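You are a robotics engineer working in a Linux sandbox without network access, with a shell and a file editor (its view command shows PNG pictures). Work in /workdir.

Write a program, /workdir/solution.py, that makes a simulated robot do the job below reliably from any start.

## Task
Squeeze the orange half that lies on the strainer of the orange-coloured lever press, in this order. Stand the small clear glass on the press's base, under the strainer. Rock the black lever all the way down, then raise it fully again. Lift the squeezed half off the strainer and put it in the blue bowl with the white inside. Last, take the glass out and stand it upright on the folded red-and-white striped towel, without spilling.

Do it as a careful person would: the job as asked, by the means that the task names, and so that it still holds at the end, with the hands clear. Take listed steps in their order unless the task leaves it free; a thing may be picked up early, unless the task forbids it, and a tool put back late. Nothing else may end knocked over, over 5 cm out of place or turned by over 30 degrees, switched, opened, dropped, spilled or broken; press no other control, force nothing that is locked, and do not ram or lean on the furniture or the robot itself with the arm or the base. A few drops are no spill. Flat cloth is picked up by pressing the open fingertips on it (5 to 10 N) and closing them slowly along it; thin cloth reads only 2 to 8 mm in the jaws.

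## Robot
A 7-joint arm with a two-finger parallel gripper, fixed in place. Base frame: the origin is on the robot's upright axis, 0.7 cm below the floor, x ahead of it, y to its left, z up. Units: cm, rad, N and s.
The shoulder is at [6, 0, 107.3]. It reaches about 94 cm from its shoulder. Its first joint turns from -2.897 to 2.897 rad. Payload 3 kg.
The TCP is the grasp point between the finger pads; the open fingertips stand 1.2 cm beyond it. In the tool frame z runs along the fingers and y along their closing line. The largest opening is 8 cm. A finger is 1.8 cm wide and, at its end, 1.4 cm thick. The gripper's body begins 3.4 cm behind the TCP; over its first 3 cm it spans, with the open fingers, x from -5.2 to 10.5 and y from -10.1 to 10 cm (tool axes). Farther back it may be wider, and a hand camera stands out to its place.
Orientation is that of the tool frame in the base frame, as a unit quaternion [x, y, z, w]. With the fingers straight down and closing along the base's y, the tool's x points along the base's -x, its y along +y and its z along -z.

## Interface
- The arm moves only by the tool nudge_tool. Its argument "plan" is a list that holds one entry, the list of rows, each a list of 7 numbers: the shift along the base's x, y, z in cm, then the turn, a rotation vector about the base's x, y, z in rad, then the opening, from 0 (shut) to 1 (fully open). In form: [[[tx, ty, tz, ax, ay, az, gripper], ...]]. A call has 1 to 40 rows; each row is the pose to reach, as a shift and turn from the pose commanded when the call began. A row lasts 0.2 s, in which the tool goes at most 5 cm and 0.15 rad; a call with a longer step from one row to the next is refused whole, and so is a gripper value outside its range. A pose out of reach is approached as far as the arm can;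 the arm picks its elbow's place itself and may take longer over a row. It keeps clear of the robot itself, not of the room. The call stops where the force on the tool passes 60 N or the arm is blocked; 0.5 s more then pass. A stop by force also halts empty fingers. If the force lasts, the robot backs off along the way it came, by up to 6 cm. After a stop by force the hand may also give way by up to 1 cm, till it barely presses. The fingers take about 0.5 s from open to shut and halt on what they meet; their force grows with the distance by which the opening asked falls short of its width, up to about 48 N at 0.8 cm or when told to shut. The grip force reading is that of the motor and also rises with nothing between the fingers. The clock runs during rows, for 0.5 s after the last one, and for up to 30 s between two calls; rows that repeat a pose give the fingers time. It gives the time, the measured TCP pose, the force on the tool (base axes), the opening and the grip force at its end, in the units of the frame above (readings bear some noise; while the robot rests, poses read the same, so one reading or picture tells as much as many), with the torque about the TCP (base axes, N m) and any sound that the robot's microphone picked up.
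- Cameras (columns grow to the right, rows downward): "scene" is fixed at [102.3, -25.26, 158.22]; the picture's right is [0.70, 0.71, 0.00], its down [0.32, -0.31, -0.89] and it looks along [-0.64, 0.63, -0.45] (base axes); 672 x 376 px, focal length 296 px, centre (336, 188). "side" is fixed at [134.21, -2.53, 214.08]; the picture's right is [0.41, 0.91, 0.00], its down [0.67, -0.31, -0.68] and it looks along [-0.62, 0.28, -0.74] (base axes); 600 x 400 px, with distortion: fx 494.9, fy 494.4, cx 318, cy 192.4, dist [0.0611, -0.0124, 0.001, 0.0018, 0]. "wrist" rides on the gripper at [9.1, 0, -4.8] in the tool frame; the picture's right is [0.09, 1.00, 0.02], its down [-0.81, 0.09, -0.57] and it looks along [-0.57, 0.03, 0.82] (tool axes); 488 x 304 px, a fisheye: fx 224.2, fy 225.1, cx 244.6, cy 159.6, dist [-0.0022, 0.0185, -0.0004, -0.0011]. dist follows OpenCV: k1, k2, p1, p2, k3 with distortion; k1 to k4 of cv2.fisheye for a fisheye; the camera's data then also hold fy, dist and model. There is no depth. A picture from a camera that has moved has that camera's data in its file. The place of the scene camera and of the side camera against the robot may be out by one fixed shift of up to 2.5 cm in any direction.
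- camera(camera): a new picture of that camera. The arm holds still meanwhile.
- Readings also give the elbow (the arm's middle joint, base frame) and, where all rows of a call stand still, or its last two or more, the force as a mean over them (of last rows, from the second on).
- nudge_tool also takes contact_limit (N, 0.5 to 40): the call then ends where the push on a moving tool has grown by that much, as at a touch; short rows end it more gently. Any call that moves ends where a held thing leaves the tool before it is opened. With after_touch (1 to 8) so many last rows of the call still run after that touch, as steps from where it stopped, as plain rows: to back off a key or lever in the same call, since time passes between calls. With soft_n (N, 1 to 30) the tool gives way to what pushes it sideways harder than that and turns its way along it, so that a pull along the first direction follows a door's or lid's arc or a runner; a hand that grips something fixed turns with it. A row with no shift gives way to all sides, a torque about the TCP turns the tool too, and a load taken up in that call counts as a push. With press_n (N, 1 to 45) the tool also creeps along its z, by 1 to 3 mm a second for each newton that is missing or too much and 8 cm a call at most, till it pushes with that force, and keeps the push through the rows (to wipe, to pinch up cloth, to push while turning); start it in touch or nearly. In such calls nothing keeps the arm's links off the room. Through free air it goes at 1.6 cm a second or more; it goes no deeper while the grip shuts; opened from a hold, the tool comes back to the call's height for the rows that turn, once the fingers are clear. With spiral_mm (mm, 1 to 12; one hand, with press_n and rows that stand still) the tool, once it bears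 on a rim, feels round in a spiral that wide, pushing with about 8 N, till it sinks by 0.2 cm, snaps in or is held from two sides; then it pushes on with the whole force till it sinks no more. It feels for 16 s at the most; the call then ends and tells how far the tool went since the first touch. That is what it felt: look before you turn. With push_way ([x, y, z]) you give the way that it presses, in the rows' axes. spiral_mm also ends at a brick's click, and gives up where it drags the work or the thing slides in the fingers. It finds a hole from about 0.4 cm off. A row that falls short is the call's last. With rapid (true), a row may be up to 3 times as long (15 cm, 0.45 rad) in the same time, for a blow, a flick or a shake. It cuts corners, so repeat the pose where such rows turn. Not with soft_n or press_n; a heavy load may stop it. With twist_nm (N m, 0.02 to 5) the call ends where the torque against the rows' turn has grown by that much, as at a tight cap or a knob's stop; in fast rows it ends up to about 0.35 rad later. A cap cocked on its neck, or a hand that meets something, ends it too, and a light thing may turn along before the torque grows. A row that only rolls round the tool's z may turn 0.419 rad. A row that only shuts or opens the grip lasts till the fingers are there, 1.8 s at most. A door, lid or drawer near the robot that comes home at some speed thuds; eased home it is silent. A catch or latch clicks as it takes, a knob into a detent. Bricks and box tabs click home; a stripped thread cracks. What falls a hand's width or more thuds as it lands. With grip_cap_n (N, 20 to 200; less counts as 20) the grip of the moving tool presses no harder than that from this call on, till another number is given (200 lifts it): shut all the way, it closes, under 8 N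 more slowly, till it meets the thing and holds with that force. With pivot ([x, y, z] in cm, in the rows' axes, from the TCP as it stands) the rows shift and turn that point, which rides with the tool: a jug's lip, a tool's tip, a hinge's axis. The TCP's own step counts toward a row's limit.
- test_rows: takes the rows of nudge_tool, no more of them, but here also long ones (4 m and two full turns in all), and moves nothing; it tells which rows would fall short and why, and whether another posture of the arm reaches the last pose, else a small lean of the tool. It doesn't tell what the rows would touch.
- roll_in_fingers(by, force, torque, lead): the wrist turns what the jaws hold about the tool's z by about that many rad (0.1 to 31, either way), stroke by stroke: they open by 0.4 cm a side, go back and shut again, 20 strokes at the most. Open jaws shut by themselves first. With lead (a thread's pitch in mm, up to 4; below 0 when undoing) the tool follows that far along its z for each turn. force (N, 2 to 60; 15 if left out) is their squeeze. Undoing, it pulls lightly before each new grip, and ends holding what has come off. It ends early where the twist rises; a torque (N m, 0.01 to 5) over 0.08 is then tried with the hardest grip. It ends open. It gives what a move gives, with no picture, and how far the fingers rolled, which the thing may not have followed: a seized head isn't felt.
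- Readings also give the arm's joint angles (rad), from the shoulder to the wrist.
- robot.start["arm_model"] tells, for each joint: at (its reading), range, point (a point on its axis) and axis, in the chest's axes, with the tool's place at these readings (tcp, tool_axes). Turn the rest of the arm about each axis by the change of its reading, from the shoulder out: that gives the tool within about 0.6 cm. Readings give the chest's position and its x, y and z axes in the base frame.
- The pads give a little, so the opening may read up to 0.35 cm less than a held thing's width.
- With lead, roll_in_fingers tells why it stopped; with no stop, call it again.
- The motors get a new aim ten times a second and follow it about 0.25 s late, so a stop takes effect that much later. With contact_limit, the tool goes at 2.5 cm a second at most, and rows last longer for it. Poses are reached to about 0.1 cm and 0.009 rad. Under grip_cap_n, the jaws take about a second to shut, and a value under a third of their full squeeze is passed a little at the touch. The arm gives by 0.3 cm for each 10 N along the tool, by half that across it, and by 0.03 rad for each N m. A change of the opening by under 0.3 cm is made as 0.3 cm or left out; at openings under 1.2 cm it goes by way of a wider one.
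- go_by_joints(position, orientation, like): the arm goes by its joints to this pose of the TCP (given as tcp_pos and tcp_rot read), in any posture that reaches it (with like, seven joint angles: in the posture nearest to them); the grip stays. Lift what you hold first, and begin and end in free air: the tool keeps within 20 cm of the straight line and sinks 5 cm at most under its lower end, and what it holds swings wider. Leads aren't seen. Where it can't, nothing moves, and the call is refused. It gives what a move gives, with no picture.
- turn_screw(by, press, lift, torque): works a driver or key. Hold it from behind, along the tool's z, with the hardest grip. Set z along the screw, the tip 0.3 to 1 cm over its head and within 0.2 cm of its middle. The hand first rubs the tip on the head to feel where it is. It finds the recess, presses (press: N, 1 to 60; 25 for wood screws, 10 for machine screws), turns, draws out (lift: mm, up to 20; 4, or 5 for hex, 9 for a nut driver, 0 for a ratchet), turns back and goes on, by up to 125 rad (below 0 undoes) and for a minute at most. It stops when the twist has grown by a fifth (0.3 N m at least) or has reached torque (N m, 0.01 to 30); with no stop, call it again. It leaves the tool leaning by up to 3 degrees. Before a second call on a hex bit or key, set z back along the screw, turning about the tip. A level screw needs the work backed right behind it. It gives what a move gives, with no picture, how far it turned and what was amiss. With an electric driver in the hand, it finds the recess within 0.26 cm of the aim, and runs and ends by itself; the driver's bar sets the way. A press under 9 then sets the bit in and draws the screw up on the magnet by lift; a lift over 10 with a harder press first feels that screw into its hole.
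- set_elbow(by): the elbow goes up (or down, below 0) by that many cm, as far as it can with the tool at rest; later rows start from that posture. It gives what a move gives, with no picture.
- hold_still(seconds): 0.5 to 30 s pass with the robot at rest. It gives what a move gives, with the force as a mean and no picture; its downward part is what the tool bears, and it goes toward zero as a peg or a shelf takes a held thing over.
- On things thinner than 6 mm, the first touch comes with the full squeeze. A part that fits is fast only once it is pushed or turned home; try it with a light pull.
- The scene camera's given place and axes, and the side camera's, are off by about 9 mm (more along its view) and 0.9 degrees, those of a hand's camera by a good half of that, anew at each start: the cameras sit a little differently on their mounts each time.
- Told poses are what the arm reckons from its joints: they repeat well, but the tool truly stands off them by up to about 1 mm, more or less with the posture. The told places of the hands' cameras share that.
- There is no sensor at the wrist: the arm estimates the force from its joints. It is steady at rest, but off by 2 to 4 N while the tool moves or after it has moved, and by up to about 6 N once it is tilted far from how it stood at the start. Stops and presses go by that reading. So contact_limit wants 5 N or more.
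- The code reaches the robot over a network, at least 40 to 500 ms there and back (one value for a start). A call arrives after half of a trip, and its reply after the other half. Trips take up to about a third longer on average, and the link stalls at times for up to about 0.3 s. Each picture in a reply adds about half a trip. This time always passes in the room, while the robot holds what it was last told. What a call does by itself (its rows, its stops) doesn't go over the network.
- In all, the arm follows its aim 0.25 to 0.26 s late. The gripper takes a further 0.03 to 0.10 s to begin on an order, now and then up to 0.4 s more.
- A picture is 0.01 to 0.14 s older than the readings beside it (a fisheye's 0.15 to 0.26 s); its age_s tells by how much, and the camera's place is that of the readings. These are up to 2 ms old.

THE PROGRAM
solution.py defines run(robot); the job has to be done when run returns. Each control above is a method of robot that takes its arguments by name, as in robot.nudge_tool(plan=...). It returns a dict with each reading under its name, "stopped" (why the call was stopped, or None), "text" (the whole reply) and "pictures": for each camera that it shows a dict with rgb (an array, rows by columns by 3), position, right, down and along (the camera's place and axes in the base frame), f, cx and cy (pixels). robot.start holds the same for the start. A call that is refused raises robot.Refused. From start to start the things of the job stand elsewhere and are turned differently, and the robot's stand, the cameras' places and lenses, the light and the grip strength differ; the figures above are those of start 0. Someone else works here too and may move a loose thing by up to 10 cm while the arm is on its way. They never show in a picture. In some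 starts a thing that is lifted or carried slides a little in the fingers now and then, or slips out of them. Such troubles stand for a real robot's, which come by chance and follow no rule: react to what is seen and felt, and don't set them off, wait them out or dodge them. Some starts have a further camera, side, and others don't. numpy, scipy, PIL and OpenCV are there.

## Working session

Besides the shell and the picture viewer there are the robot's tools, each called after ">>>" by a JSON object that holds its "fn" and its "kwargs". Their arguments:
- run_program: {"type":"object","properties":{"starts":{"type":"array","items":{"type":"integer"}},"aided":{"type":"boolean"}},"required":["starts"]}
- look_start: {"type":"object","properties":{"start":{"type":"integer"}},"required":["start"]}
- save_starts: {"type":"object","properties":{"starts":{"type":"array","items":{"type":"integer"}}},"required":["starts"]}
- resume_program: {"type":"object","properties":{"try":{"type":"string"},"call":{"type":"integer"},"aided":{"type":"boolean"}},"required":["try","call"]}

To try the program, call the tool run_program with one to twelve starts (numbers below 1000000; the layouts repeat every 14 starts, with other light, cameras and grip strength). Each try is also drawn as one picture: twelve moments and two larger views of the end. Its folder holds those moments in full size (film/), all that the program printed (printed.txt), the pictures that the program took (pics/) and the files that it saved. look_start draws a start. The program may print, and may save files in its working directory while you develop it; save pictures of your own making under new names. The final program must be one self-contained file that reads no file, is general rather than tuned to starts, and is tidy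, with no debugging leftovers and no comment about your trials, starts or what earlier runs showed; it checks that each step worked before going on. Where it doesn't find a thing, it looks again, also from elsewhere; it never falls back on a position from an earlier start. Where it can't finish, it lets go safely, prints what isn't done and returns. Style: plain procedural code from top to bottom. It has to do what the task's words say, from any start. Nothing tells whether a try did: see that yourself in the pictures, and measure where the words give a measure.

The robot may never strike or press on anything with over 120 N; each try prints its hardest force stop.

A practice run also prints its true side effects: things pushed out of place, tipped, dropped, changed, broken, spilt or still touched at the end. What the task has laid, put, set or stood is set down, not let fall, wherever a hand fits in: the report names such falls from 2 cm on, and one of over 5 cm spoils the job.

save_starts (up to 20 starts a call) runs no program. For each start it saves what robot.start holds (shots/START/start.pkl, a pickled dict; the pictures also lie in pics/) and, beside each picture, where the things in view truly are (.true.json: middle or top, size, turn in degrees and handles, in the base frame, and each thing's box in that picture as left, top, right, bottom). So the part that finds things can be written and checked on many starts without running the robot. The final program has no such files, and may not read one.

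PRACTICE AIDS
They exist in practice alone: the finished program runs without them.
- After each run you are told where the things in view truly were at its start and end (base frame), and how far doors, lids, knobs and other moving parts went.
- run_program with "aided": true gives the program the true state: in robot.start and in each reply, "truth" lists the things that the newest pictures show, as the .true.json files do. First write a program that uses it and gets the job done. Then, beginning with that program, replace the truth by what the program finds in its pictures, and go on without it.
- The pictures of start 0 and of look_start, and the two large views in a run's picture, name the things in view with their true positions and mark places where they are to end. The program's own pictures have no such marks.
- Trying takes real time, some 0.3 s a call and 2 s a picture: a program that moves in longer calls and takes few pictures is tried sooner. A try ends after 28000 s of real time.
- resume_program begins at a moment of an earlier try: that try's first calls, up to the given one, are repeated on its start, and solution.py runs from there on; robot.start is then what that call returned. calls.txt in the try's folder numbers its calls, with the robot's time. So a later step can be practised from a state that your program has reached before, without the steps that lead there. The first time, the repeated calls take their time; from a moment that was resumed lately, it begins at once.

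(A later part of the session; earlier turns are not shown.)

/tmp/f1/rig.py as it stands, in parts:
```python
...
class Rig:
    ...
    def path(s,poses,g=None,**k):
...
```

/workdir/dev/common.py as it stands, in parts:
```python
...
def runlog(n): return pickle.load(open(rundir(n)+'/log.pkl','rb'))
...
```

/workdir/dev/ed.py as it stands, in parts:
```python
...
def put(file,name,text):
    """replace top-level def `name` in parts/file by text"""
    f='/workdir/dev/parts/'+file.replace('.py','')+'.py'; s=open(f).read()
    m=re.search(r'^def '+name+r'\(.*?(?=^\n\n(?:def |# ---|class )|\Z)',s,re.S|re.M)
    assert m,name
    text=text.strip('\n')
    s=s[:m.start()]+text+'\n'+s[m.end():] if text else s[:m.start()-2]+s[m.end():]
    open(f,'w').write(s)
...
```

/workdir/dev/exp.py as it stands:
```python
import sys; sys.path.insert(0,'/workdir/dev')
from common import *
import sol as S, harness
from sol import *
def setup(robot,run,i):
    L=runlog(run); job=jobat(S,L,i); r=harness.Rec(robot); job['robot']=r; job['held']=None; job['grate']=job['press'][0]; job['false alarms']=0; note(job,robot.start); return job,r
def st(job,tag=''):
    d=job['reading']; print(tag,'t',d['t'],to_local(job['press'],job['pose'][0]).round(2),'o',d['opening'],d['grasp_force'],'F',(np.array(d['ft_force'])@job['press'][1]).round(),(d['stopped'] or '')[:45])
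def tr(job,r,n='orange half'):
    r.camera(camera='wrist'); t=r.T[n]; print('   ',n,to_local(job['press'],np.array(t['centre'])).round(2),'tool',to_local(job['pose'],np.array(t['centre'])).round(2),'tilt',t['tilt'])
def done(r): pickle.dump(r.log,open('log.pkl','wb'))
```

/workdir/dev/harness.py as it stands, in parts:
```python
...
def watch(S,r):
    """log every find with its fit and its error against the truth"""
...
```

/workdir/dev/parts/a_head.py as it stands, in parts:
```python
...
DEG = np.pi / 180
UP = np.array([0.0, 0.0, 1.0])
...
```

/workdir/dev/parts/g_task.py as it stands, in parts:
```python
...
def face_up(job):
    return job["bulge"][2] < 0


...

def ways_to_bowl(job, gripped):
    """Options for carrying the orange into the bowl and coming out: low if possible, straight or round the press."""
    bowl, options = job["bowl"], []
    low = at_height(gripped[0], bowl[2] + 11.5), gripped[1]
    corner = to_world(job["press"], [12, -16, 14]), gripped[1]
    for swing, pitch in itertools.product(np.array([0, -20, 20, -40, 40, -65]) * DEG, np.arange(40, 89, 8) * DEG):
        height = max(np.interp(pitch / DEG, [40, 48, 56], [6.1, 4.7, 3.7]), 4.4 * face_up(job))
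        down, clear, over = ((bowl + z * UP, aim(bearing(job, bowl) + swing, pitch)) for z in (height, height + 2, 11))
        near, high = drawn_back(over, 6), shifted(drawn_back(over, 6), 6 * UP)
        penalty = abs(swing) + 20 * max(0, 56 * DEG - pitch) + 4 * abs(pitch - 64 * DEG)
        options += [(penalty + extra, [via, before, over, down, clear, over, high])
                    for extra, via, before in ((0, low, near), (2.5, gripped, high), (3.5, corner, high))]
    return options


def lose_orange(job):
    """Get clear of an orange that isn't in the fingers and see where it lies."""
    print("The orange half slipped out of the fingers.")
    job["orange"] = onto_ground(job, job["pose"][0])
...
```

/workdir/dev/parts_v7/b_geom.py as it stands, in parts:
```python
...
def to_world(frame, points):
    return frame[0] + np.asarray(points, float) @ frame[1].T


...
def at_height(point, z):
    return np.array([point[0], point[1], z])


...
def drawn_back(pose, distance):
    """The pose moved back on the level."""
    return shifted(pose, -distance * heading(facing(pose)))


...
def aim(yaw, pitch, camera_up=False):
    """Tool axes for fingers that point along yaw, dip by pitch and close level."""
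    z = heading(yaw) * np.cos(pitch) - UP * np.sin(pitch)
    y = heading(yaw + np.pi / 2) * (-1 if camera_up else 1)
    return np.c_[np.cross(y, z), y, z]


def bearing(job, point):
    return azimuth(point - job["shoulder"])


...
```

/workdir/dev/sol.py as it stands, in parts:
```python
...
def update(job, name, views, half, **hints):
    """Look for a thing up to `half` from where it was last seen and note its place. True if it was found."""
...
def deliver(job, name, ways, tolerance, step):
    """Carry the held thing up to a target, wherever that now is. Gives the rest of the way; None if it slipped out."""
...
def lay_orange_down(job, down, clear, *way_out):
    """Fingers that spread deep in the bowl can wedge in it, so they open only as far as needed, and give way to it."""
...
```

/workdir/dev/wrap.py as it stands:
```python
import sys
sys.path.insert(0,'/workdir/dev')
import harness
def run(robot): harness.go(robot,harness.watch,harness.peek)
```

```bash
cd /workdir/dev; export OMP_NUM_THREADS=1 OPENBLAS_NUM_THREADS=1
python - <<'E'
from ed import *
put('g_task','ways_to_bowl','''
def ways_to_bowl(job, gripped):
    """Options for carrying the orange into the bowl and coming out, straight or round the press.

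    It goes low if possible, but above the glass's rim, since the glass may have been moved off the grate.
    """
    bowl, level, options = job["bowl"], job["grate"][2] + job["glass height"] + 3.3, []
    low = at_height(gripped[0], level), gripped[1]
    corner = to_world(job["press"], [12, -16, 14]), gripped[1]
    for swing, pitch in itertools.product(np.array([0, -20, 20, -40, 40, -65]) * DEG, np.arange(40, 89, 8) * DEG):
        height = max(np.interp(pitch / DEG, [40, 48, 56], [6.1, 4.7, 3.7]), 4.4 * face_up(job))
        down, clear, over = ((bowl + z * UP, aim(bearing(job, bowl) + swing, pitch)) for z in (height, height + 2, 11))
        near, high = ((at_height(drawn_back(over, 6)[0], z), over[1]) for z in (level, bowl[2] + 17))
        penalty = abs(swing) + 20 * max(0, 56 * DEG - pitch) + 4 * abs(pitch - 64 * DEG)
        options += [(penalty + extra, [via, before, over, down, clear, over, high])
                    for extra, via, before in ((0, low, near), (2.5, gripped, high), (3.5, corner, high))]
    return options
''')
E
./build.sh; cat parts/a_head.py parts/b_geom.py
```

```text
"""Squeeze an orange half with a lever press, then put the half in the bowl and the glass on the towel.

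Lengths are in cm and angles in rad. A pose or frame is a pair (position, matrix whose columns are the axes).
The dict `job` carries the robot, its last reading and all that has been found so far.
"""
import itertools

import cv2
import numpy as np
from scipy import ndimage, optimize
from scipy.spatial.transform import Rotation

DEG = np.pi / 180
UP = np.array([0.0, 0.0, 1.0])
ATTEMPTS = 6
FULL_OPENING, HELD_WIDTH, PAD_MIDDLE = 8.0, 4.0, 0.35
GRIP_FORCE = {"glass": 200, "lever": 200, "orange": 20}

# The arm with all joints at zero, from the shoulder.
JOINT_POINTS = np.array([[0, 0, 0], [0, 0, 0], [0, 0, 31.6], [8.25, 0, 31.6], [0, 0, 70], [0, 0, 70], [-8.8, 0, 80.7]])
JOINT_AXES = np.eye(3)[[2, 1, 2, 1, 2, 1, 2]]
TCP_AT_ZERO = np.array([-8.8, 0, 90.7])
STRAIGHT_ELBOW = 0.47
CAMERA_TILT = 35 * DEG
# Balls that cover the arm (link, x, y, z, radius) and, in the tool's axes, the hand (x, y, z, radius).
ARM_BALLS = np.array([
    [2, 0, 0, 21, 7.5], [2, 8.25, 5.5, 31.6, 7], [3, 8.25, -5.5, 31.6, 7], [3, 0, 0, 41, 7], [4, 0, 1, 49, 7],
    [4, 0, 7, 55, 4.5], [4, 0, 9, 62, 4.5], [4, 0, 8, 70, 6], [5, 0, 0, 70, 6], [5, -8.8, 0, 66.5, 5.7],
    [5, -8.8, 0, 72, 5.5]])
HAND_BALLS = np.array(
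    [[0, y, -5.5, 2.1] for y in np.linspace(-8.3, 8.3, 9)] + [[0, y, -7.8, 3.0] for y in np.linspace(-7.4, 7.4, 5)]
    + [[0, 0, -12.8, 4.6], [0, 6, -12.3, 3], [0, -6, -12.3, 3], [10, 0, -6.1, 1.9], [6, 0, -8, 1.2], [-3.6, 0, -7, 2.3],
       [0, 4.6, 0.3, 0.9], [0, -4.6, 0.3, 0.9], [0, 5.2, -2, 1.3], [0, -5.2, -2, 1.3]])
BALL_LINKS = np.r_[ARM_BALLS[:, 0], [6] * len(HAND_BALLS)].astype(int)
BALL_POINTS = np.r_[ARM_BALLS[:, 1:4], HAND_BALLS[:, :3] + TCP_AT_ZERO]
BALL_RADII = np.r_[ARM_BALLS[:, 4], HAND_BALLS[:, 3]]

# The press in its own frame: origin on the middle of the grate, x to the right, y toward the column.
GRATE_HEIGHT, GRATE_RADIUS = 2.0, 4.9
BASE_HALF_WIDTH, BASE_FRONT, BASE_BACK, BASE_CORNER = 8.5, -21.5, 9.5, 7.0
RING_TOP, RING_RADIUS = 13.9, 5.2
HINGE = np.array([0.0, 7.8, 19.2])
LEVER_UP, LEVER_DOWN, LEVER_LENGTH, HANDLE_WIDTH = 62 * DEG, 2.5 * DEG, 28.3, 2.6
SEAT = np.array([0.0, 0.35, 13.2])
ORANGE_RADIUS = 3.55
BOWL_RADIUS, BOWL_HEIGHT = 7.3, 5.8
TOWEL_HALF, TOWEL_HEIGHT = 7.3, 1.7
# A typical glass; its radii go with its height, which is measured.
GLASS_HEIGHT, RIM_RATIO, FOOT_RATIO = 8.9, 0.358, 0.28
# Worktops are about this high. It only seeds the measurement.
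USUAL_COUNTER = 91.5

# Looks over the counter: the spot (right of the press, back from the edge), then swing, distance, dip, camera up.
SURVEY = ((5, 24, 0, 55, 55, False), (15, 24, -30, 42, 55, False), (0, 22, 0, 32, 50, False),
          (-16, 12, -25, 34, 65, False), (-25, 32, 0, 38, 70, False), (-32, 14, 30, 34, 60, False),
          (-38, 26, -20, 32, 52, False), (-30, 18, -45, 34, 50, True), (-14, 18, -40, 34, 48, True))
# Steps by which the hand nears the glass: so far back from it, so far above it.
APPROACH = ((12, 12), (10, 5), (6.5, 0.5), (4.2, 0))


class Failure(Exception):
    """A step that can't be completed."""


# ---------------------------------------------------------------- geometry

def turn_z(angle):
    return Rotation.from_rotvec(UP * angle).as_matrix()


def heading(angle):
    return np.array([np.cos(angle), np.sin(angle), 0.0])


def azimuth(vector):
    return np.arctan2(vector[1], vector[0])


def unit(vectors):
    return vectors / (np.linalg.norm(vectors, axis=-1, keepdims=True) + 1e-9)


def to_world(frame, points):
    return frame[0] + np.asarray(points, float) @ frame[1].T


def to_local(frame, points):
    return (points - frame[0]) @ frame[1]


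def at_height(point, z):
    return np.array([point[0], point[1], z])


def shifted(pose, shift):
    return pose[0] + shift, pose[1]


def facing(pose):
    return azimuth(pose[1][:, 2])


def drawn_back(pose, distance):
    """The pose moved back on the level."""
    return shifted(pose, -distance * heading(facing(pose)))


def withdrawn(pose, distance):
    """The pose moved back along the fingers."""
    return shifted(pose, -distance * pose[1][:, 2])


def apart(points, other):
    """The distance in plan."""
    return np.linalg.norm((points - other)[..., :2], axis=-1)


def aim(yaw, pitch, camera_up=False):
    """Tool axes for fingers that point along yaw, dip by pitch and close level."""
    z = heading(yaw) * np.cos(pitch) - UP * np.sin(pitch)
    y = heading(yaw + np.pi / 2) * (-1 if camera_up else 1)
    return np.c_[np.cross(y, z), y, z]


def bearing(job, point):
    return azimuth(point - job["shoulder"])


def outside_rectangle(x, y, xs, ys, corner=0.0):
    """Signed distance to a rectangle with round corners."""
    dx = np.maximum(xs[0] - x, x - xs[1]) + corner
    dy = np.maximum(ys[0] - y, y - ys[1]) + corner
    return np.hypot(np.maximum(dx, 0), np.maximum(dy, 0)) + np.minimum(np.maximum(dx, dy), 0) - corner


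def outside_base(x, y):
    return outside_rectangle(x, y, (-BASE_HALF_WIDTH, BASE_HALF_WIDTH), (BASE_FRONT, BASE_BACK), BASE_CORNER)


def on_counter(job, points):
    x, y, _ = np.moveaxis(to_local(job["room"], points), -1, 0)
    return (x > -125) & (x < 3) & (y > -1) & (y < 62)


def onto_ground(job, points):
    """The points set down on what lies under them: the counter, the press's base or the towel."""
    x, y, _ = np.moveaxis(to_local(job["press"], points), -1, 0)
    on_base, on_towel = outside_base(x, y) < 0, apart(points, job["towel"]) < TOWEL_HALF
    rise = np.maximum(GRATE_HEIGHT * on_base, TOWEL_HEIGHT * on_towel)
    return points + (job["counter"] + rise - points[..., 2])[..., None] * UP


# ---------------------------------------------------------------- planning

def link_frames(job, postures):
    """How each link is turned and shifted from the zero posture, for many postures at once."""
    turn = np.tile(np.eye(3), (len(postures), 1, 1))
    shift = np.tile(job["shoulder"], (len(postures), 1))
    turns, shifts = [], []
    for point, axis, angle in zip(JOINT_POINTS, JOINT_AXES, postures.T):
        cross = np.cross(np.eye(3), axis)
        joint = np.eye(3) + np.sin(angle)[:, None, None] * cross + (1 - np.cos(angle))[:, None, None] * (cross @ cross)
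        shift = shift + turn @ point
        turn = turn @ joint
        shift = shift - turn @ point
        turns.append(turn)
        shifts.append(shift)
    return np.stack(turns, 1), np.stack(shifts, 1)


def tool_poses(job, postures):
    turns, shifts = link_frames(job, postures)
    return turns[:, 6] @ TCP_AT_ZERO + shifts[:, 6], turns[:, 6]


def reach(job, postures, positions, axes, rounds):
    """Move each posture to its pose with the least joint motion, as the arm does. Also gives how far it misses."""
    for _ in range(rounds):
        turns, shifts = link_frames(job, postures)
        tcp = turns[:, 6] @ TCP_AT_ZERO + shifts[:, 6]
        twist = Rotation.from_matrix(axes @ turns[:, 6].transpose(0, 2, 1)).as_rotvec()
        error = np.c_[(positions - tcp) / 30, twist]
        lines = np.einsum("njab,jb->nja", turns, JOINT_AXES)
        points = np.einsum("njab,jb->nja", turns, JOINT_POINTS) + shifts
        columns = np.concatenate([np.cross(lines, tcp[:, None] - points) / 30, lines], 2)
        square = columns.transpose(0, 2, 1) @ columns + 1e-3 * np.eye(6)
        step = (columns @ np.linalg.solve(square, error[..., None]))[..., 0]
        step /= np.maximum(1, np.abs(step).max(1, keepdims=True) / 0.3)
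        postures = np.clip(postures + step, job["low"], job["high"])
    return postures, np.linalg.norm(error, axis=1)


def solids(job, ignore):
    """What the arm has to keep off: (frame, x range, y range, z range, corner radius) for each."""
    def post(point, radius, height):
        return (np.asarray(point, float), np.eye(3)), (-radius, radius), (-radius, radius), (0, height), radius

    room, press = job["room"], job["press"]
    door = to_world(room, [-71, 33, 0]), room[1] @ turn_z(32 * DEG)
    lever = to_world(press, HINGE), press[1] @ Rotation.from_rotvec([np.pi / 2 - LEVER_UP, 0, 0]).as_matrix()
    found = {
        "counter": (room, (-300, 0), (0, 70), (-90, 0), 0),
        "drawers": (room, (-300, 0), (-25, 0), (-90, -4), 0),
        "wall": (room, (-300, 20), (61, 90), (0, 150), 0),
        "half wall": (room, (-0.5, 14), (-2, 70), (-90, 25), 0),
        "ledge": (room, (-7, 20), (-6, 70), (21, 30), 0),
        "cabinet": (room, (-125, -70), (32, 70), (47, 150), 0),
        "door ajar": (door, (-48, 0), (-2, 25), (47, 150), 0),
        "trunk": post(job["shoulder"] - 40 * UP, 8.5, 43),
        "mast": post(job["shoulder"] + [-24, 17, -40], 3.5, 90),
        "mast head": post(job["shoulder"] + [-20.5, 20, 45], 9, 9),
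        "base": (press, (-BASE_HALF_WIDTH, BASE_HALF_WIDTH), (BASE_FRONT, BASE_BACK), (-5, 0), BASE_CORNER),
        "column": (press, (-2.3, 2.3), (5.6, 9.6), (0, 21), 1),
        "strainer": post(to_world(press, SEAT - 1.2 * UP), RING_RADIUS, RING_TOP - SEAT[2] + 1.2),
        "plunger": (lever, (-3.4, 3.4), (-3.2, 0), (4, 11), 0),
        "lever": (lever, (-1.4, 1.4), (-1.4, 1.4), (0, LEVER_LENGTH), 1.4),
    }
    for name, radius, height in (("bowl", BOWL_RADIUS + 0.5, BOWL_HEIGHT), ("towel", 1.4 * TOWEL_HALF, TOWEL_HEIGHT),
                                 ("glass", 4.0, GLASS_HEIGHT + 1)):
        if name in job:
            found[name] = post(job[name], radius, height)
    return [solid for name, solid in found.items() if name not in ignore]


def gaps(job, postures, ignore=()):
    """The free distance round each ball of the arm, for each posture."""
    turns, shifts = link_frames(job, postures)
    balls = np.einsum("njab,jb->nja", turns[:, BALL_LINKS], BALL_POINTS) + shifts[:, BALL_LINKS]
    nearest = np.inf
    for frame, xs, ys, zs, corner in solids(job, ignore):
        x, y, z = np.moveaxis(to_local(frame, balls), -1, 0)
        nearest = np.minimum(nearest, outside_rectangle(outside_rectangle(x, y, xs, ys, corner), z, (-np.inf, 0), zs))
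    return nearest - BALL_RADII


def seed_postures(job, pose):
    """Elbow-up postures from which to look for a way to hold this pose."""
    toward = bearing(job, pose[0])
    wrist = [0.0, 1.3, 0.0]
    if pose[1][2, 0] > 0.6:
        side = np.sign(np.sin(azimuth(pose[1][:, 2]) - toward))
        wrist = [1.8 * side, 1.0, 0.5 * side]
    return [[toward + swing, lean, -swing, 2.0, *wrist] for swing, lean in ((0, 0.2), (0.9, 0.6), (-0.9, 0.6))]


def best_route(job, options, ignore=(), from_here=False, least_gap=-0.3):
    """Of (penalty, poses) options, the one that the arm can follow with most room to spare.

    Gives its poses and the posture to begin it in, or None.
    """
    if from_here:
        options = [(penalty, [job["pose"]] + poses) for penalty, poses in options]
    starts = [(k, seed) for k, (_, poses) in enumerate(options)
              for seed in ([job["posture"]] if from_here else seed_postures(job, poses[0]))]
    which = np.array([k for k, _ in starts])
    positions = np.array([[pose[0] for pose in poses] for _, poses in options])[which]
    axes = np.array([[pose[1] for pose in poses] for _, poses in options])[which]
    first, miss = reach(job, np.array([seed for _, seed in starts]), positions[:, 0], axes[:, 0], 30)
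    postures, gap = first, gaps(job, first, ignore)
    allowed = np.minimum(gap - 0.3, least_gap) if from_here else least_gap
    slack = np.minimum(first - job["low"], job["high"] - first)
    travel = np.abs(first - job["posture"]).max(1)
    for leg in range(1, positions.shape[1]):
        shift = positions[:, leg] - positions[:, leg - 1]
        twist = Rotation.from_matrix(axes[:, leg] @ axes[:, leg - 1].transpose(0, 2, 1)).as_rotvec()
        steps = 1 + int(max(np.linalg.norm(shift, axis=1).max() / 3, np.linalg.norm(twist, axis=1).max() / 0.2))
        for part in np.arange(1, steps + 1) / steps:
            before = postures
            postures, off = reach(job, postures, positions[:, leg - 1] + part * shift,
                                  Rotation.from_rotvec(part * twist).as_matrix() @ axes[:, leg - 1], 3)
            miss = np.maximum(miss, off)
            gap = np.minimum(gap, gaps(job, postures, ignore))
            slack = np.minimum(slack, np.minimum(postures - job["low"], job["high"] - postures))
            travel += np.abs(postures - before).max(1)
    cost = np.array([penalty for penalty, _ in options])[which] + 0.15 * travel
    cost += 2 * np.exp(-np.maximum(gap, -3) / 1.2).sum(1) + 4 * np.exp(-slack / 0.15).sum(1)
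    cost[(miss > 0.006) | (gap < allowed).any(1)] = np.inf
    best = np.argmin(cost)
    if np.isinf(cost[best]):
        return None
    return options[which[best]][1][int(from_here):], first[best]


def free_way(job, goal):
    """Postures to pass through on the way to the goal posture, with room all along; or None."""
    def roomy(postures, margin):
        near = np.abs(postures - ends[:, None]).max(2, keepdims=True)
        return (gaps(job, postures) > np.minimum(margin, (end_gaps[:, None] - 0.3 + margin * near).min(0))).all(1)

    def passable(froms, tos, margin):
        ways = np.linspace(*np.broadcast_arrays(froms, tos), 20)
        return roomy(ways.reshape(-1, 7), margin).reshape(20, -1).all(0)

    def length(froms, tos):
        return np.linalg.norm((tos - froms) * [1.5, 1.5, 1, 1, 0.6, 0.6, 0.4], axis=-1)

    start = job["posture"]
    ends = np.array([start, goal])
    end_gaps = gaps(job, ends)
    if passable(start, ends[1:], 4)[0]:
        return [goal]
    chance = np.random.default_rng(0)
    for spread, margin in ((0.25, 4), (0.5, 4), (0.4, 3), (0.7, 2), (0.4, 1)):
        vias = np.clip(np.linspace(start, goal, 300) + chance.normal(0, spread, (300, 7)), job["low"], job["high"])
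        vias = vias[roomy(vias, margin)]
        firsts, seconds = (vias[passable(end, vias, margin)] for end in ends)
        total = length(start, firsts)[:, None] + length(firsts[:, None], seconds) + length(seconds, goal)
        a, b = np.unravel_index(np.argsort(total, axis=None)[:400], total.shape)
        good = np.flatnonzero(passable(firsts[a], seconds[b], margin))
        if len(good):
            return [firsts[a[good[0]]], seconds[b[good[0]]], goal]
    return None
```

```bash
cd /workdir; cat > solution.py <<'E'
import sys; sys.path.insert(0,'/workdir/dev')
from exp import *
def run(robot):
    job,r=setup(robot,'39.9890',111); job.update({'sag':0,'bulge':UP,'grip':0.0,'held':'orange','width':6.7,'least slant':11.5*DEG})
    harness.watch(S,r)
    try:
        tr(job,r,'juice glass')
        rest=S.deliver(job,'bowl',S.ways_to_bowl,0.6,1.8)
        S.lay_orange_down(job,*rest); tr(job,r,'juice glass')
        for step in (S.stand_glass_on_towel,):
            job['false alarms']=0
            print(step.__name__,any(step(job) for _ in range(4)))
    except S.Failure as e: print('Failure',e)
    finally: done(r)
E
grep -n "level" dev/sol.py | head
```

```text
104:    """The pose moved back on the level."""
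119:    """Tool axes for fingers that point along yaw, dip by pitch and close level."""
526:    """A level square of points round the centre."""
623:    """The press's frame to a centimetre or two, from level cuts through its base, column and fruit; or None."""
769:    level = np.r_[np.ones(20), np.zeros(10), np.tile(np.linspace(0.05, 0.8, 10), 2)]
773:    radius = FOOT_RATIO + (RIM_RATIO - FOOT_RATIO) * level
774:    return feet[:, None] + tall[..., None] * (radius[:, None] * outward + level[:, None] * UP), outward
781:    level = np.r_[np.ones(10), np.zeros(10), np.tile(np.linspace(0.05, 0.95, 15), 2)][:, None]
783:    centres = glasses[:, None, :3] + tall * ((RIM_RATIO + FOOT_RATIO) / 2 * UP + (level - 0.5) * axis)
784:    toward, end = unit(eye - centres), np.sign(level - 0.5) * np.sin(angle)
```

>>> {"fn": "resume_program", "kwargs": {"try": "039_start9890", "call": 190, "aided": true}}

```text
start 9890: the program crashed; ended at 353 s after 0 calls; force stops 0; side effects: orange half is still touched; picture: runs/040_start9890/film.png
truly, at the start (base frame, cm): juice glass middle [30.7, 23.4, 96.0], turned -166.0 degrees; citrus press stand top [61.4, 30.1, 93.8], turned -31.0 degrees; citrus press lever middle [62.0, 31.0, 124.5], turned to -62.0 degrees (shut -62.0, open 0.0); orange half middle [61.6, 30.3, 108.7], turned 59.0 degrees; cereal bowl middle [80.4, 14.7, 94.8], turned -50.0 degrees; folded tea towel middle [44.5, 58.1, 92.6], turned -179.0 degrees
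truly, at the end (base frame, cm): juice glass middle [56.9, 24.6, 98.0], turned -108.0 degrees; citrus press stand top [61.4, 30.1, 93.8], turned -31.0 degrees; citrus press lever middle [62.0, 31.0, 124.5], turned to -62.0 degrees (shut -62.0, open 0.0); orange half middle [56.2, 21.5, 111.8], turned 59.0 degrees; cereal bowl middle [80.4, 14.7, 94.8], turned -50.0 degrees; folded tea towel middle [44.5, 58.1, 92.6], turned -179.0 degrees; citrus press middle [58.5, 25.2, 103.2], turned -31.0 degrees; flatware drawer middle [71.7, 13.2, 74.6], slid to 0.0 (shut 0.0, open 44.0); dishwasher start button middle [26.6, 20.9, 81.4], slid to -0.0 (shut 0.0, open 0.3)
truly, parts that move: citrus press lever turns from -62 (shut) to 0 (open) degrees: -62 at the start, -62 to -0 on the way, -62 at the end; dishwasher start button slides from 0 (shut) to 3 (open) mm: -0 at the start, -0 to -0 on the way, -0 at the end; dishwasher cycle button slides from 0 (shut) to 3 (open) mm: -0 at the start, -0 to -0 on the way, -0 at the end; flatware drawer slides from 0 (shut) to 440 (open) mm: 0 at the start, 0 to 0 on the way, 0 at the end
Traceback (most recent call last):
  File "solution.py", line 4, in run
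    job,r=setup(robot,'39.9890',111); job.update({'sag':0,'bulge':UP,'grip':0.0,'held':'orange','width':6.7,'least slant':11.5*DEG})
          ~~~~~^^^^^^^^^^^^^^^^^^^^^
  File "/workdir/dev/exp.py", line 6, in setup
    L=runlog(run); job=jobat(S,L,i); r=harness.Rec(robot); job['robot']=r; job['held']=None; job['grate']=job['press'][0]; job['false alarms']=0; note(job,robot.start); return job,r
                       ~~~~~^^^^^^^
  File "/workdir/dev/common.py", line 82, in jobat
    p=d['pictures']['wrist']; eye=np.array(p['position']),np.c_[p['right'],p['down'],p['along']]
      ~~~~~~~~~~~~~^^^^^^^^^
KeyError: 'wrist'
```

```bash
cd /workdir; sed -n 74,92p dev/common.py; python - <<'E'
s=open('/workdir/dev/common.py').read()
print(s.count("p=d['pictures']['wrist']"))
E
cat dev/harness.py
```

```text
    if n.startswith('/'): return n
    a,b=(n.split('.')+['*'])[:2]
    return sorted(glob.glob('/workdir/runs/%03d_start%s'%(int(a),b)))[0]
def runlog(n): return pickle.load(open(rundir(n)+'/log.pkl','rb'))
def jobat(S,L,i):
    """job as it was at call i"""
    d=L[0][2]; job=newjob(S,d); low,high=np.array(d['arm_model']['range'],float).T; low[3]=S.STRAIGHT_ELBOW
    job.update(low=low,high=high); job['glass height']=S.GLASS_HEIGHT
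    p=d['pictures']['wrist']; eye=np.array(p['position']),np.c_[p['right'],p['down'],p['along']]
    job['eye']=S.to_local(job['pose'],eye[0]),job['pose'][1].T@eye[1]
    for n,k,d in L[1:i+1]:
        if 'tcp_pos' in d: S.note(job,d)
    if i: job.update(L[i][2]['job'])
    return job
def truthat(L,i):
    T={}
    for n,k,d in L[:i+1]:
        for t in d.get('truth') or []: T[t['name']]=t
    return T
1
import pickle, sys, time, traceback, numpy as np
np.set_printoptions(precision=2,suppress=True,linewidth=200)
class Rec:
    def __init__(s,robot):
        s.r=robot; s.start=robot.start; s.Refused=robot.Refused; s.log=[('start',{},dict(robot.start))]; s.T={}; s.tr(robot.start); s.job=None
    def tr(s,d):
        for t in d.get('truth') or []: s.T[t['name']]=t
    def __getattr__(s,name):
        def f(**k):
            fr=sys._getframe(1); st=[]
            while fr:
                if fr.f_code.co_filename.endswith('sol.py') and fr.f_code.co_name!='<genexpr>':
                    st.append(f'{fr.f_code.co_name}:{fr.f_lineno}'); s.job=fr.f_locals.get('job',s.job)
                fr=fr.f_back
            extra={'stack':st[::-1][1:],'job':{a:b for a,b in (s.job or {}).items() if a in ('press','room','glass','towel','bowl','mount','counter','glass height','fit','orange','sag','bulge','mouth')}}
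            try: d=getattr(s.r,name)(**k)
            except s.Refused as e:
                s.log.append(('refused',k,dict(extra,stopped='REFUSED '+name+' '+str(e),text='',pictures={}))); raise
            s.log.append((name,k,dict(d,**extra))); s.tr(d); return d
        return f
def go(robot,patch=None,after=None):
    import sol as S
    r=Rec(robot); t=time.process_time()
    if patch: patch(S,r)
    try:
        try: S.run(r)
        except Exception: traceback.print_exc(limit=-3,file=sys.stdout)
        if after: after(S,r)
    finally:
        pickle.dump(r.log,open('log.pkl','wb')); open('sol.txt','w').write(open(S.__file__).read()); print('cpu',round(time.process_time()-t))
def watch(S,r):
    """log every find with its fit and its error against the truth"""
    from common import truepress
    N={'find_glass':'juice glass','find_towel':'folded tea towel','find_bowl':'cereal bowl','find_orange':'orange half'}
    def wrap(n):
        g=getattr(S,n)
        def f(job,views,*a,**kw):
            job['fit']=None; t=time.process_time(); x=g(job,views,*a,**kw); t=time.process_time()-t; e=None
            try:
                if n=='calibrate': e=job['counter']-r.T['citrus press stand']['top'][2]+2
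                elif x is not None and n in N: e=S.apart(x,np.array(r.T[N[n]]['centre']))
                elif x is not None and 'press' in n: P=truepress(S,r.T); e=np.r_[S.apart(x[0],P[0]),np.degrees(S.azimuth(P[1].T@x[1][:,0]))]
                elif x is not None and n=='find_room':
                    e=np.r_[S.to_local(x,job['shoulder'])[:2],np.degrees(S.azimuth(x[1][:,1]))]
                if n=='find_glass' and len(views)>4 and x is not None: e=np.r_[e,job['glass height']-r.T['juice glass']['size'][2]]
            except KeyError: e=np.nan
            r.log[-1][2].setdefault('finds',[]).append((n,len(views),job['fit'],e,x,t)); return x
        setattr(S,n,f)
    for n in list(N)+['fit_press','find_press','calibrate','find_room']: wrap(n)
def peek(S,r):
    r.hold_still(seconds=2); r.camera(camera='wrist'); r.camera(camera='scene')
def dropper(S,r):
    """practice only: let go of the orange once, at a random row of its carry"""
    watch(S,r)
    rng=np.random.default_rng(int(abs(r.start['pictures']['scene']['position'][0])*1000)); left=[int(rng.integers(6,38))]; real=r.r
    class Wrap:
        def __getattr__(s,n): return getattr(real,n)
        def nudge_tool(s,plan,**k):
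            fr=sys._getframe(1); st=[]
            while fr: st.append(fr.f_code.co_name); fr=fr.f_back
            rows=plan[0]
            if left[0]>0 and 'put_orange_in_bowl' in st and 'carry' in st and 'rest_orange_on_ring' not in st:
                n=left[0]; left[0]-=len(rows)
                if left[0]<=0:
                    e=rows[n-1]; d=dict(real.nudge_tool(plan=[rows[:n]+[e[:6]+[1]]*4+[e]*4],**k)); d['stopped']='TEST DROP'; return d
            return real.nudge_tool(plan=plan,**k)
    r.r=Wrap()
def misled(S,r):
    """practice only: after the survey, falsify the noted places of bowl and towel"""
    watch(S,r); rng=np.random.default_rng(int(abs(r.start['pictures']['scene']['position'][0])*1000)); g=S.rock_lever
    def f(job):
        ok=g(job)
        if ok:
            for n,rad in (('bowl',7.5),('towel',8)):
                while True:
                    p=job[n]+rng.uniform(5,10)*S.heading(rng.uniform(0,7)); x,y,_=S.to_local(job['press'],p); u,v,_=S.to_local(job['room'],p)
                    if S.outside_base(x,y)>rad and u<-11 and 7<v<52 and S.apart(p,job['shoulder'])<86: break
                print(n,'off by',(p-job[n])@job['press'][1]); job[n]=p
        return ok
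    S.rock_lever=f
def otherside(S,r):
    watch(S,r)
    def f(job,point):
        job['least slant']=-70*S.DEG; return S.bearing(job,point)-np.array([-55,-35,-20,0])*S.DEG
    S.slants=f
def toppler(S,r):
    """practice only: tip the glass out of the fingers once, at a random row of its first carry"""
    from scipy.spatial.transform import Rotation as Rot
    watch(S,r)
    rng=np.random.default_rng(int(abs(r.start['pictures']['scene']['position'][0])*1000)); left=[int(rng.integers(6,26))]; real=r.r
    class Wrap:
        def __getattr__(s,n): return getattr(real,n)
        def nudge_tool(s,plan,**k):
            fr=sys._getframe(1); st=[]
            while fr: st.append(fr.f_code.co_name); fr=fr.f_back
            if left[0]>0 and 'carry' in st and 'stand_glass_under_strainer' in st:
                if left[0]<=len(plan[0]):
                    d=real.nudge_tool(plan=[plan[0][:left[0]]]); left[0]=0
                    R=Rot.from_quat(d['tcp_rot']).as_matrix()
                    w=[R[:,2]*.8,-R[:,2]*.8,-R[:,1]*.85][rng.integers(3)]
                    rows=[[0,0,0,*(w*f),0] for f in np.linspace(0,1,8)]+[[0,0,0,*w,1]]*7+[[0,0,0,*(w*f),1] for f in np.linspace(1,0,8)]+[[0]*7]*4
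                    d=real.nudge_tool(plan=[np.array(rows,float).tolist()])
                    return dict(d,stopped='stopped in row 1: INJECTED')
                left[0]-=len(plan[0])
            return real.nudge_tool(plan=plan,**k)
    r.r=Wrap()
```

```bash
cd /workdir; cat > solution.py <<'E'
import sys; sys.path.insert(0,'/workdir/dev')
from exp import *
def run(robot):
    job,r=setup(robot,'29.9890',44); job.update(runlog('39.9890')[111][2]['job']); job['grate']=job['press'][0]
    job.update({'sag':0,'bulge':UP,'grip':0.0,'held':'orange','width':6.7,'least slant':11.5*DEG})
    harness.watch(S,r)
    try:
        tr(job,r,'juice glass')
        rest=S.deliver(job,'bowl',S.ways_to_bowl,0.6,1.8)
        S.lay_orange_down(job,*rest); tr(job,r,'juice glass')
        for step in (S.stand_glass_on_towel,):
            job['false alarms']=0
            print(step.__name__,any(step(job) for _ in range(4)))
    except S.Failure as e: print('Failure',e)
    finally: done(r)
E
grep -n "above the glass's rim" dev/sol.py
```

```text
1296:    It goes low if possible, but above the glass's rim, since the glass may have been moved off the grate.
```

>>> {"fn": "resume_program", "kwargs": {"try": "039_start9890", "call": 190, "aided": true}}

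```text
start 9890: the program ran to its end; ended at 483 s after 67 calls; force stops 0; side effects: none; picture: runs/041_start9890/film.png
truly, at the start (base frame, cm): juice glass middle [30.7, 23.4, 96.0], turned -166.0 degrees; citrus press stand top [61.4, 30.1, 93.8], turned -31.0 degrees; citrus press lever middle [62.0, 31.0, 124.5], turned to -62.0 degrees (shut -62.0, open 0.0); orange half middle [61.6, 30.3, 108.7], turned 59.0 degrees; cereal bowl middle [80.4, 14.7, 94.8], turned -50.0 degrees; folded tea towel middle [44.5, 58.1, 92.6], turned -179.0 degrees
truly, at the end (base frame, cm): juice glass middle [43.7, 57.8, 97.7], turned -95.0 degrees; citrus press stand top [61.4, 30.1, 93.8], turned -31.0 degrees; citrus press lever middle [62.0, 31.0, 124.5], turned to -62.0 degrees (shut -62.0, open 0.0); orange half middle [80.4, 14.9, 94.1], turned 32.0 degrees; cereal bowl middle [80.4, 14.8, 94.8], turned -50.0 degrees; folded tea towel middle [44.5, 58.1, 92.6], turned -179.0 degrees; outlet reset button middle [48.0, 84.1, 114.0], slid to -0.0 (shut 0.0, open 0.2); outlet test button middle [46.7, 85.2, 114.0], slid to -0.0 (shut 0.0, open 0.2); citrus press middle [58.5, 25.2, 103.2], turned -31.0 degrees; dishwasher cycle button middle [17.2, 28.4, 81.4], slid to -0.0 (shut 0.0, open 0.3)
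truly, parts that move: citrus press lever turns from -62 (shut) to 0 (open) degrees: -62 at the start, -62 to -62 on the way, -62 at the end; flatware drawer slides from 0 (shut) to 440 (open) mm: 0 at the start, 0 to 0 on the way, 0 at the end; dishwasher start button slides from 0 (shut) to 3 (open) mm: -0 at the start, -0 to -0 on the way, -0 at the end; dishwasher cycle button slides from 0 (shut) to 3 (open) mm: -0 at the start, -0 to -0 on the way, -0 at the end; outlet reset button slides from 0 (shut) to 2 (open) mm: -0 at the start, -0 to -0 on the way, -0 at the end; outlet test button slides from 0 (shut) to 2 (open) mm: -0 at the start, -0 to -0 on the way, -0 at the end
    juice glass [-1.04 -7.14  4.21] tool [ 6.73  1.06 11.77] tilt 0
    juice glass [-1.04 -7.14  4.21] tool [12.62 20.53  5.81] tilt 0
stand_glass_on_towel True
```

```bash
cd /workdir; sed 's/harness.watch/harness.toppler/' dev/wrap.py > solution.py; cat solution.py
```

```text
import sys
sys.path.insert(0,'/workdir/dev')
import harness
def run(robot): harness.go(robot,harness.toppler,harness.peek)
```

>>> {"fn": "run_program", "kwargs": {"starts": [14,16,19,31], "aided": true}}

```text
start 14: the program ran to its end; ended at 377 s after 172 calls; force stops 0; side effects: none; picture: runs/042_start14/film.png
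truly, at the start (base frame, cm): juice glass middle [19.5, 40.1, 96.5], turned -15.0 degrees; citrus press stand top [55.4, 60.9, 94.1], turned 6.0 degrees; citrus press lever middle [55.3, 62.0, 124.8], turned to -62.0 degrees (shut -62.0, open 0.0); orange half middle [55.4, 61.2, 109.0], turned 96.0 degrees; cereal bowl middle [76.3, 29.8, 95.1], turned -45.0 degrees; folded tea towel middle [21.7, 74.6, 92.9], turned -128.0 degrees
truly, at the end (base frame, cm): juice glass middle [20.9, 74.1, 98.2], turned 70.0 degrees; citrus press stand top [55.4, 60.8, 94.1], turned 6.0 degrees; citrus press lever middle [55.3, 62.0, 124.8], turned to -62.0 degrees (shut -62.0, open 0.0); orange half middle [76.4, 30.0, 94.4], turned 23.0 degrees; cereal bowl middle [76.3, 30.0, 95.1], turned -45.0 degrees; folded tea towel middle [21.7, 74.6, 92.9], turned -128.0 degrees; outlet reset button middle [5.4, 89.1, 114.3], slid to -0.0 (shut 0.0, open 0.2); outlet test button middle [3.7, 89.2, 114.3], slid to -0.0 (shut 0.0, open 0.2)
truly, parts that move: citrus press lever turns from -62 (shut) to 0 (open) degrees: -62 at the start, -62 to 0 on the way, -62 at the end; dishwasher start button slides from 0 (shut) to 3 (open) mm: -0 at the start, -0 to -0 on the way, -0 at the end; flatware drawer slides from 0 (shut) to 440 (open) mm: 0 at the start, 0 to 0 on the way, 0 at the end; dishwasher cycle button slides from 0 (shut) to 3 (open) mm: -0 at the start, -0 to -0 on the way, -0 at the end; outlet reset button slides from 0 (shut) to 2 (open) mm: -0 at the start, -0 to -0 on the way, -0 at the end; outlet test button slides from 0 (shut) to 2 (open) mm: -0 at the start, -0 to -0 on the way, -0 at the end
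The glass slipped out of the fingers.
Done.
cpu 26

start 16: the program ran to its end; ended at 406 s after 210 calls; force stops 0; side effects: none; picture: runs/042_start16/film.png
truly, at the start (base frame, cm): juice glass middle [61.0, -30.8, 94.7], turned -61.0 degrees; citrus press stand top [35.9, -63.3, 92.4], turned -145.0 degrees; citrus press lever middle [36.5, -64.3, 123.2], turned to -62.0 degrees (shut -62.0, open 0.0); orange half middle [36.1, -63.6, 107.4], turned -55.0 degrees; cereal bowl middle [16.7, -72.0, 93.4], turned -26.0 degrees; folded tea towel middle [70.3, -42.5, 91.3], turned -70.0 degrees
truly, at the end (base frame, cm): juice glass middle [69.1, -41.8, 96.3], turned -28.0 degrees; citrus press stand top [35.9, -63.3, 92.4], turned -145.0 degrees; citrus press lever middle [36.5, -64.3, 123.2], turned to -62.0 degrees (shut -62.0, open 0.0); orange half middle [16.5, -71.8, 92.8], turned -77.0 degrees; cereal bowl middle [16.6, -72.0, 93.4], turned -25.0 degrees; folded tea towel middle [70.3, -42.5, 91.3], turned -70.0 degrees; outlet reset button middle [93.1, -43.4, 112.7], slid to -0.0 (shut 0.0, open 0.2); outlet test button middle [94.2, -42.1, 112.7], slid to -0.0 (shut 0.0, open 0.2)
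truly, parts that move: citrus press lever turns from -62 (shut) to 0 (open) degrees: -62 at the start, -62 to 0 on the way, -62 at the end; dishwasher start button slides from 0 (shut) to 3 (open) mm: -0 at the start, -0 to -0 on the way, -0 at the end; flatware drawer slides from 0 (shut) to 440 (open) mm: 29.9 at the start, 29.9 to 29.9 on the way, 29.9 at the end; outlet reset button slides from 0 (shut) to 2 (open) mm: -0 at the start, -0 to -0 on the way, -0 at the end; outlet test button slides from 0 (shut) to 2 (open) mm: -0 at the start, -0 to -0 on the way, -0 at the end
The glass slipped out of the fingers.
The glass has toppled; whatever it held is spilt.
Done.
cpu 34

start 19: the program ran to its end; ended at 418 s after 212 calls; force stops 0; side effects: none; picture: runs/042_start19/film.png
truly, at the start (base frame, cm): juice glass middle [63.2, -27.0, 94.9], turned -125.0 degrees; citrus press stand top [55.2, -48.7, 92.4], turned -139.0 degrees; citrus press lever middle [55.9, -49.6, 123.2], turned to -62.0 degrees (shut -62.0, open 0.0); orange half middle [55.4, -49.0, 107.4], turned -49.0 degrees; cereal bowl middle [31.2, -69.9, 93.4], turned 70.0 degrees; folded tea towel middle [86.0, -33.7, 91.3], turned -92.0 degrees
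truly, at the end (base frame, cm): juice glass middle [85.2, -32.9, 96.6], turned 158.0 degrees; citrus press stand top [55.2, -48.7, 92.4], turned -139.0 degrees; citrus press lever middle [55.9, -49.6, 123.2], turned to -62.0 degrees (shut -62.0, open 0.0); orange half middle [31.0, -69.9, 92.8], turned -110.0 degrees; cereal bowl middle [31.1, -69.9, 93.4], turned 70.0 degrees; folded tea towel middle [86.0, -33.7, 91.3], turned -92.0 degrees; citrus press middle [51.4, -44.4, 101.8], turned -139.0 degrees; outlet reset button middle [117.6, -23.7, 112.6], slid to -0.0 (shut 0.0, open 0.2); outlet test button middle [118.7, -22.4, 112.6], slid to -0.0 (shut 0.0, open 0.2)
truly, parts that move: citrus press lever turns from -62 (shut) to 0 (open) degrees: -62 at the start, -62 to 0 on the way, -62 at the end; flatware drawer slides from 0 (shut) to 440 (open) mm: 0 at the start, 0 to 0 on the way, 0 at the end; dishwasher start button slides from 0 (shut) to 3 (open) mm: -0 at the start, -0 to -0 on the way, -0 at the end; dishwasher cycle button slides from 0 (shut) to 3 (open) mm: -0 at the start, -0 to -0 on the way, -0 at the end; outlet reset button slides from 0 (shut) to 2 (open) mm: -0 at the start, -0 to -0 on the way, -0 at the end; outlet test button slides from 0 (shut) to 2 (open) mm: -0 at the start, -0 to -0 on the way, -0 at the end
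The glass slipped out of the fingers.
The glass has toppled; whatever it held is spilt.
Done.
cpu 33

start 31: the program ran to its end; ended at 213 s after 149 calls; force stops 0; side effects: juice glass tipped; juice glass was dropped, not set down; picture: runs/042_start31/film.png
truly, at the start (base frame, cm): juice glass middle [34.8, 31.0, 94.8], turned -20.0 degrees; citrus press stand top [60.2, 40.2, 92.5], turned -27.0 degrees; citrus press lever middle [60.7, 41.3, 123.2], turned to -62.0 degrees (shut -62.0, open 0.0); orange half middle [60.3, 40.5, 107.4], turned 63.0 degrees; cereal bowl middle [72.2, 21.0, 93.5], turned 19.0 degrees; folded tea towel middle [26.5, 62.8, 91.3], turned 14.0 degrees
truly, at the end (base frame, cm): juice glass middle [37.6, 47.1, 93.2], turned 134.0 degrees; citrus press stand top [60.2, 40.2, 92.5], turned -27.0 degrees; citrus press lever middle [60.7, 41.3, 123.2], turned to -62.0 degrees (shut -62.0, open 0.0); orange half middle [60.3, 40.5, 107.4], turned 63.0 degrees; cereal bowl middle [72.2, 21.0, 93.5], turned 19.0 degrees; folded tea towel middle [26.5, 62.8, 91.3], turned 14.0 degrees
truly, parts that move: citrus press lever turns from -62 (shut) to 0 (open) degrees: -62 at the start, -62 to -62 on the way, -62 at the end; flatware drawer slides from 0 (shut) to 440 (open) mm: 0 at the start, 0 to 0 on the way, 0 at the end; dishwasher start button slides from 0 (shut) to 3 (open) mm: -0 at the start, -0 to -0 on the way, -0 at the end
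The glass slipped out of the fingers.
Stopped: it didn't work in 6 attempts. Not done: standing the glass under the strainer, rocking the lever, putting the orange half in the bowl, standing the glass on the towel.
cpu 25
```

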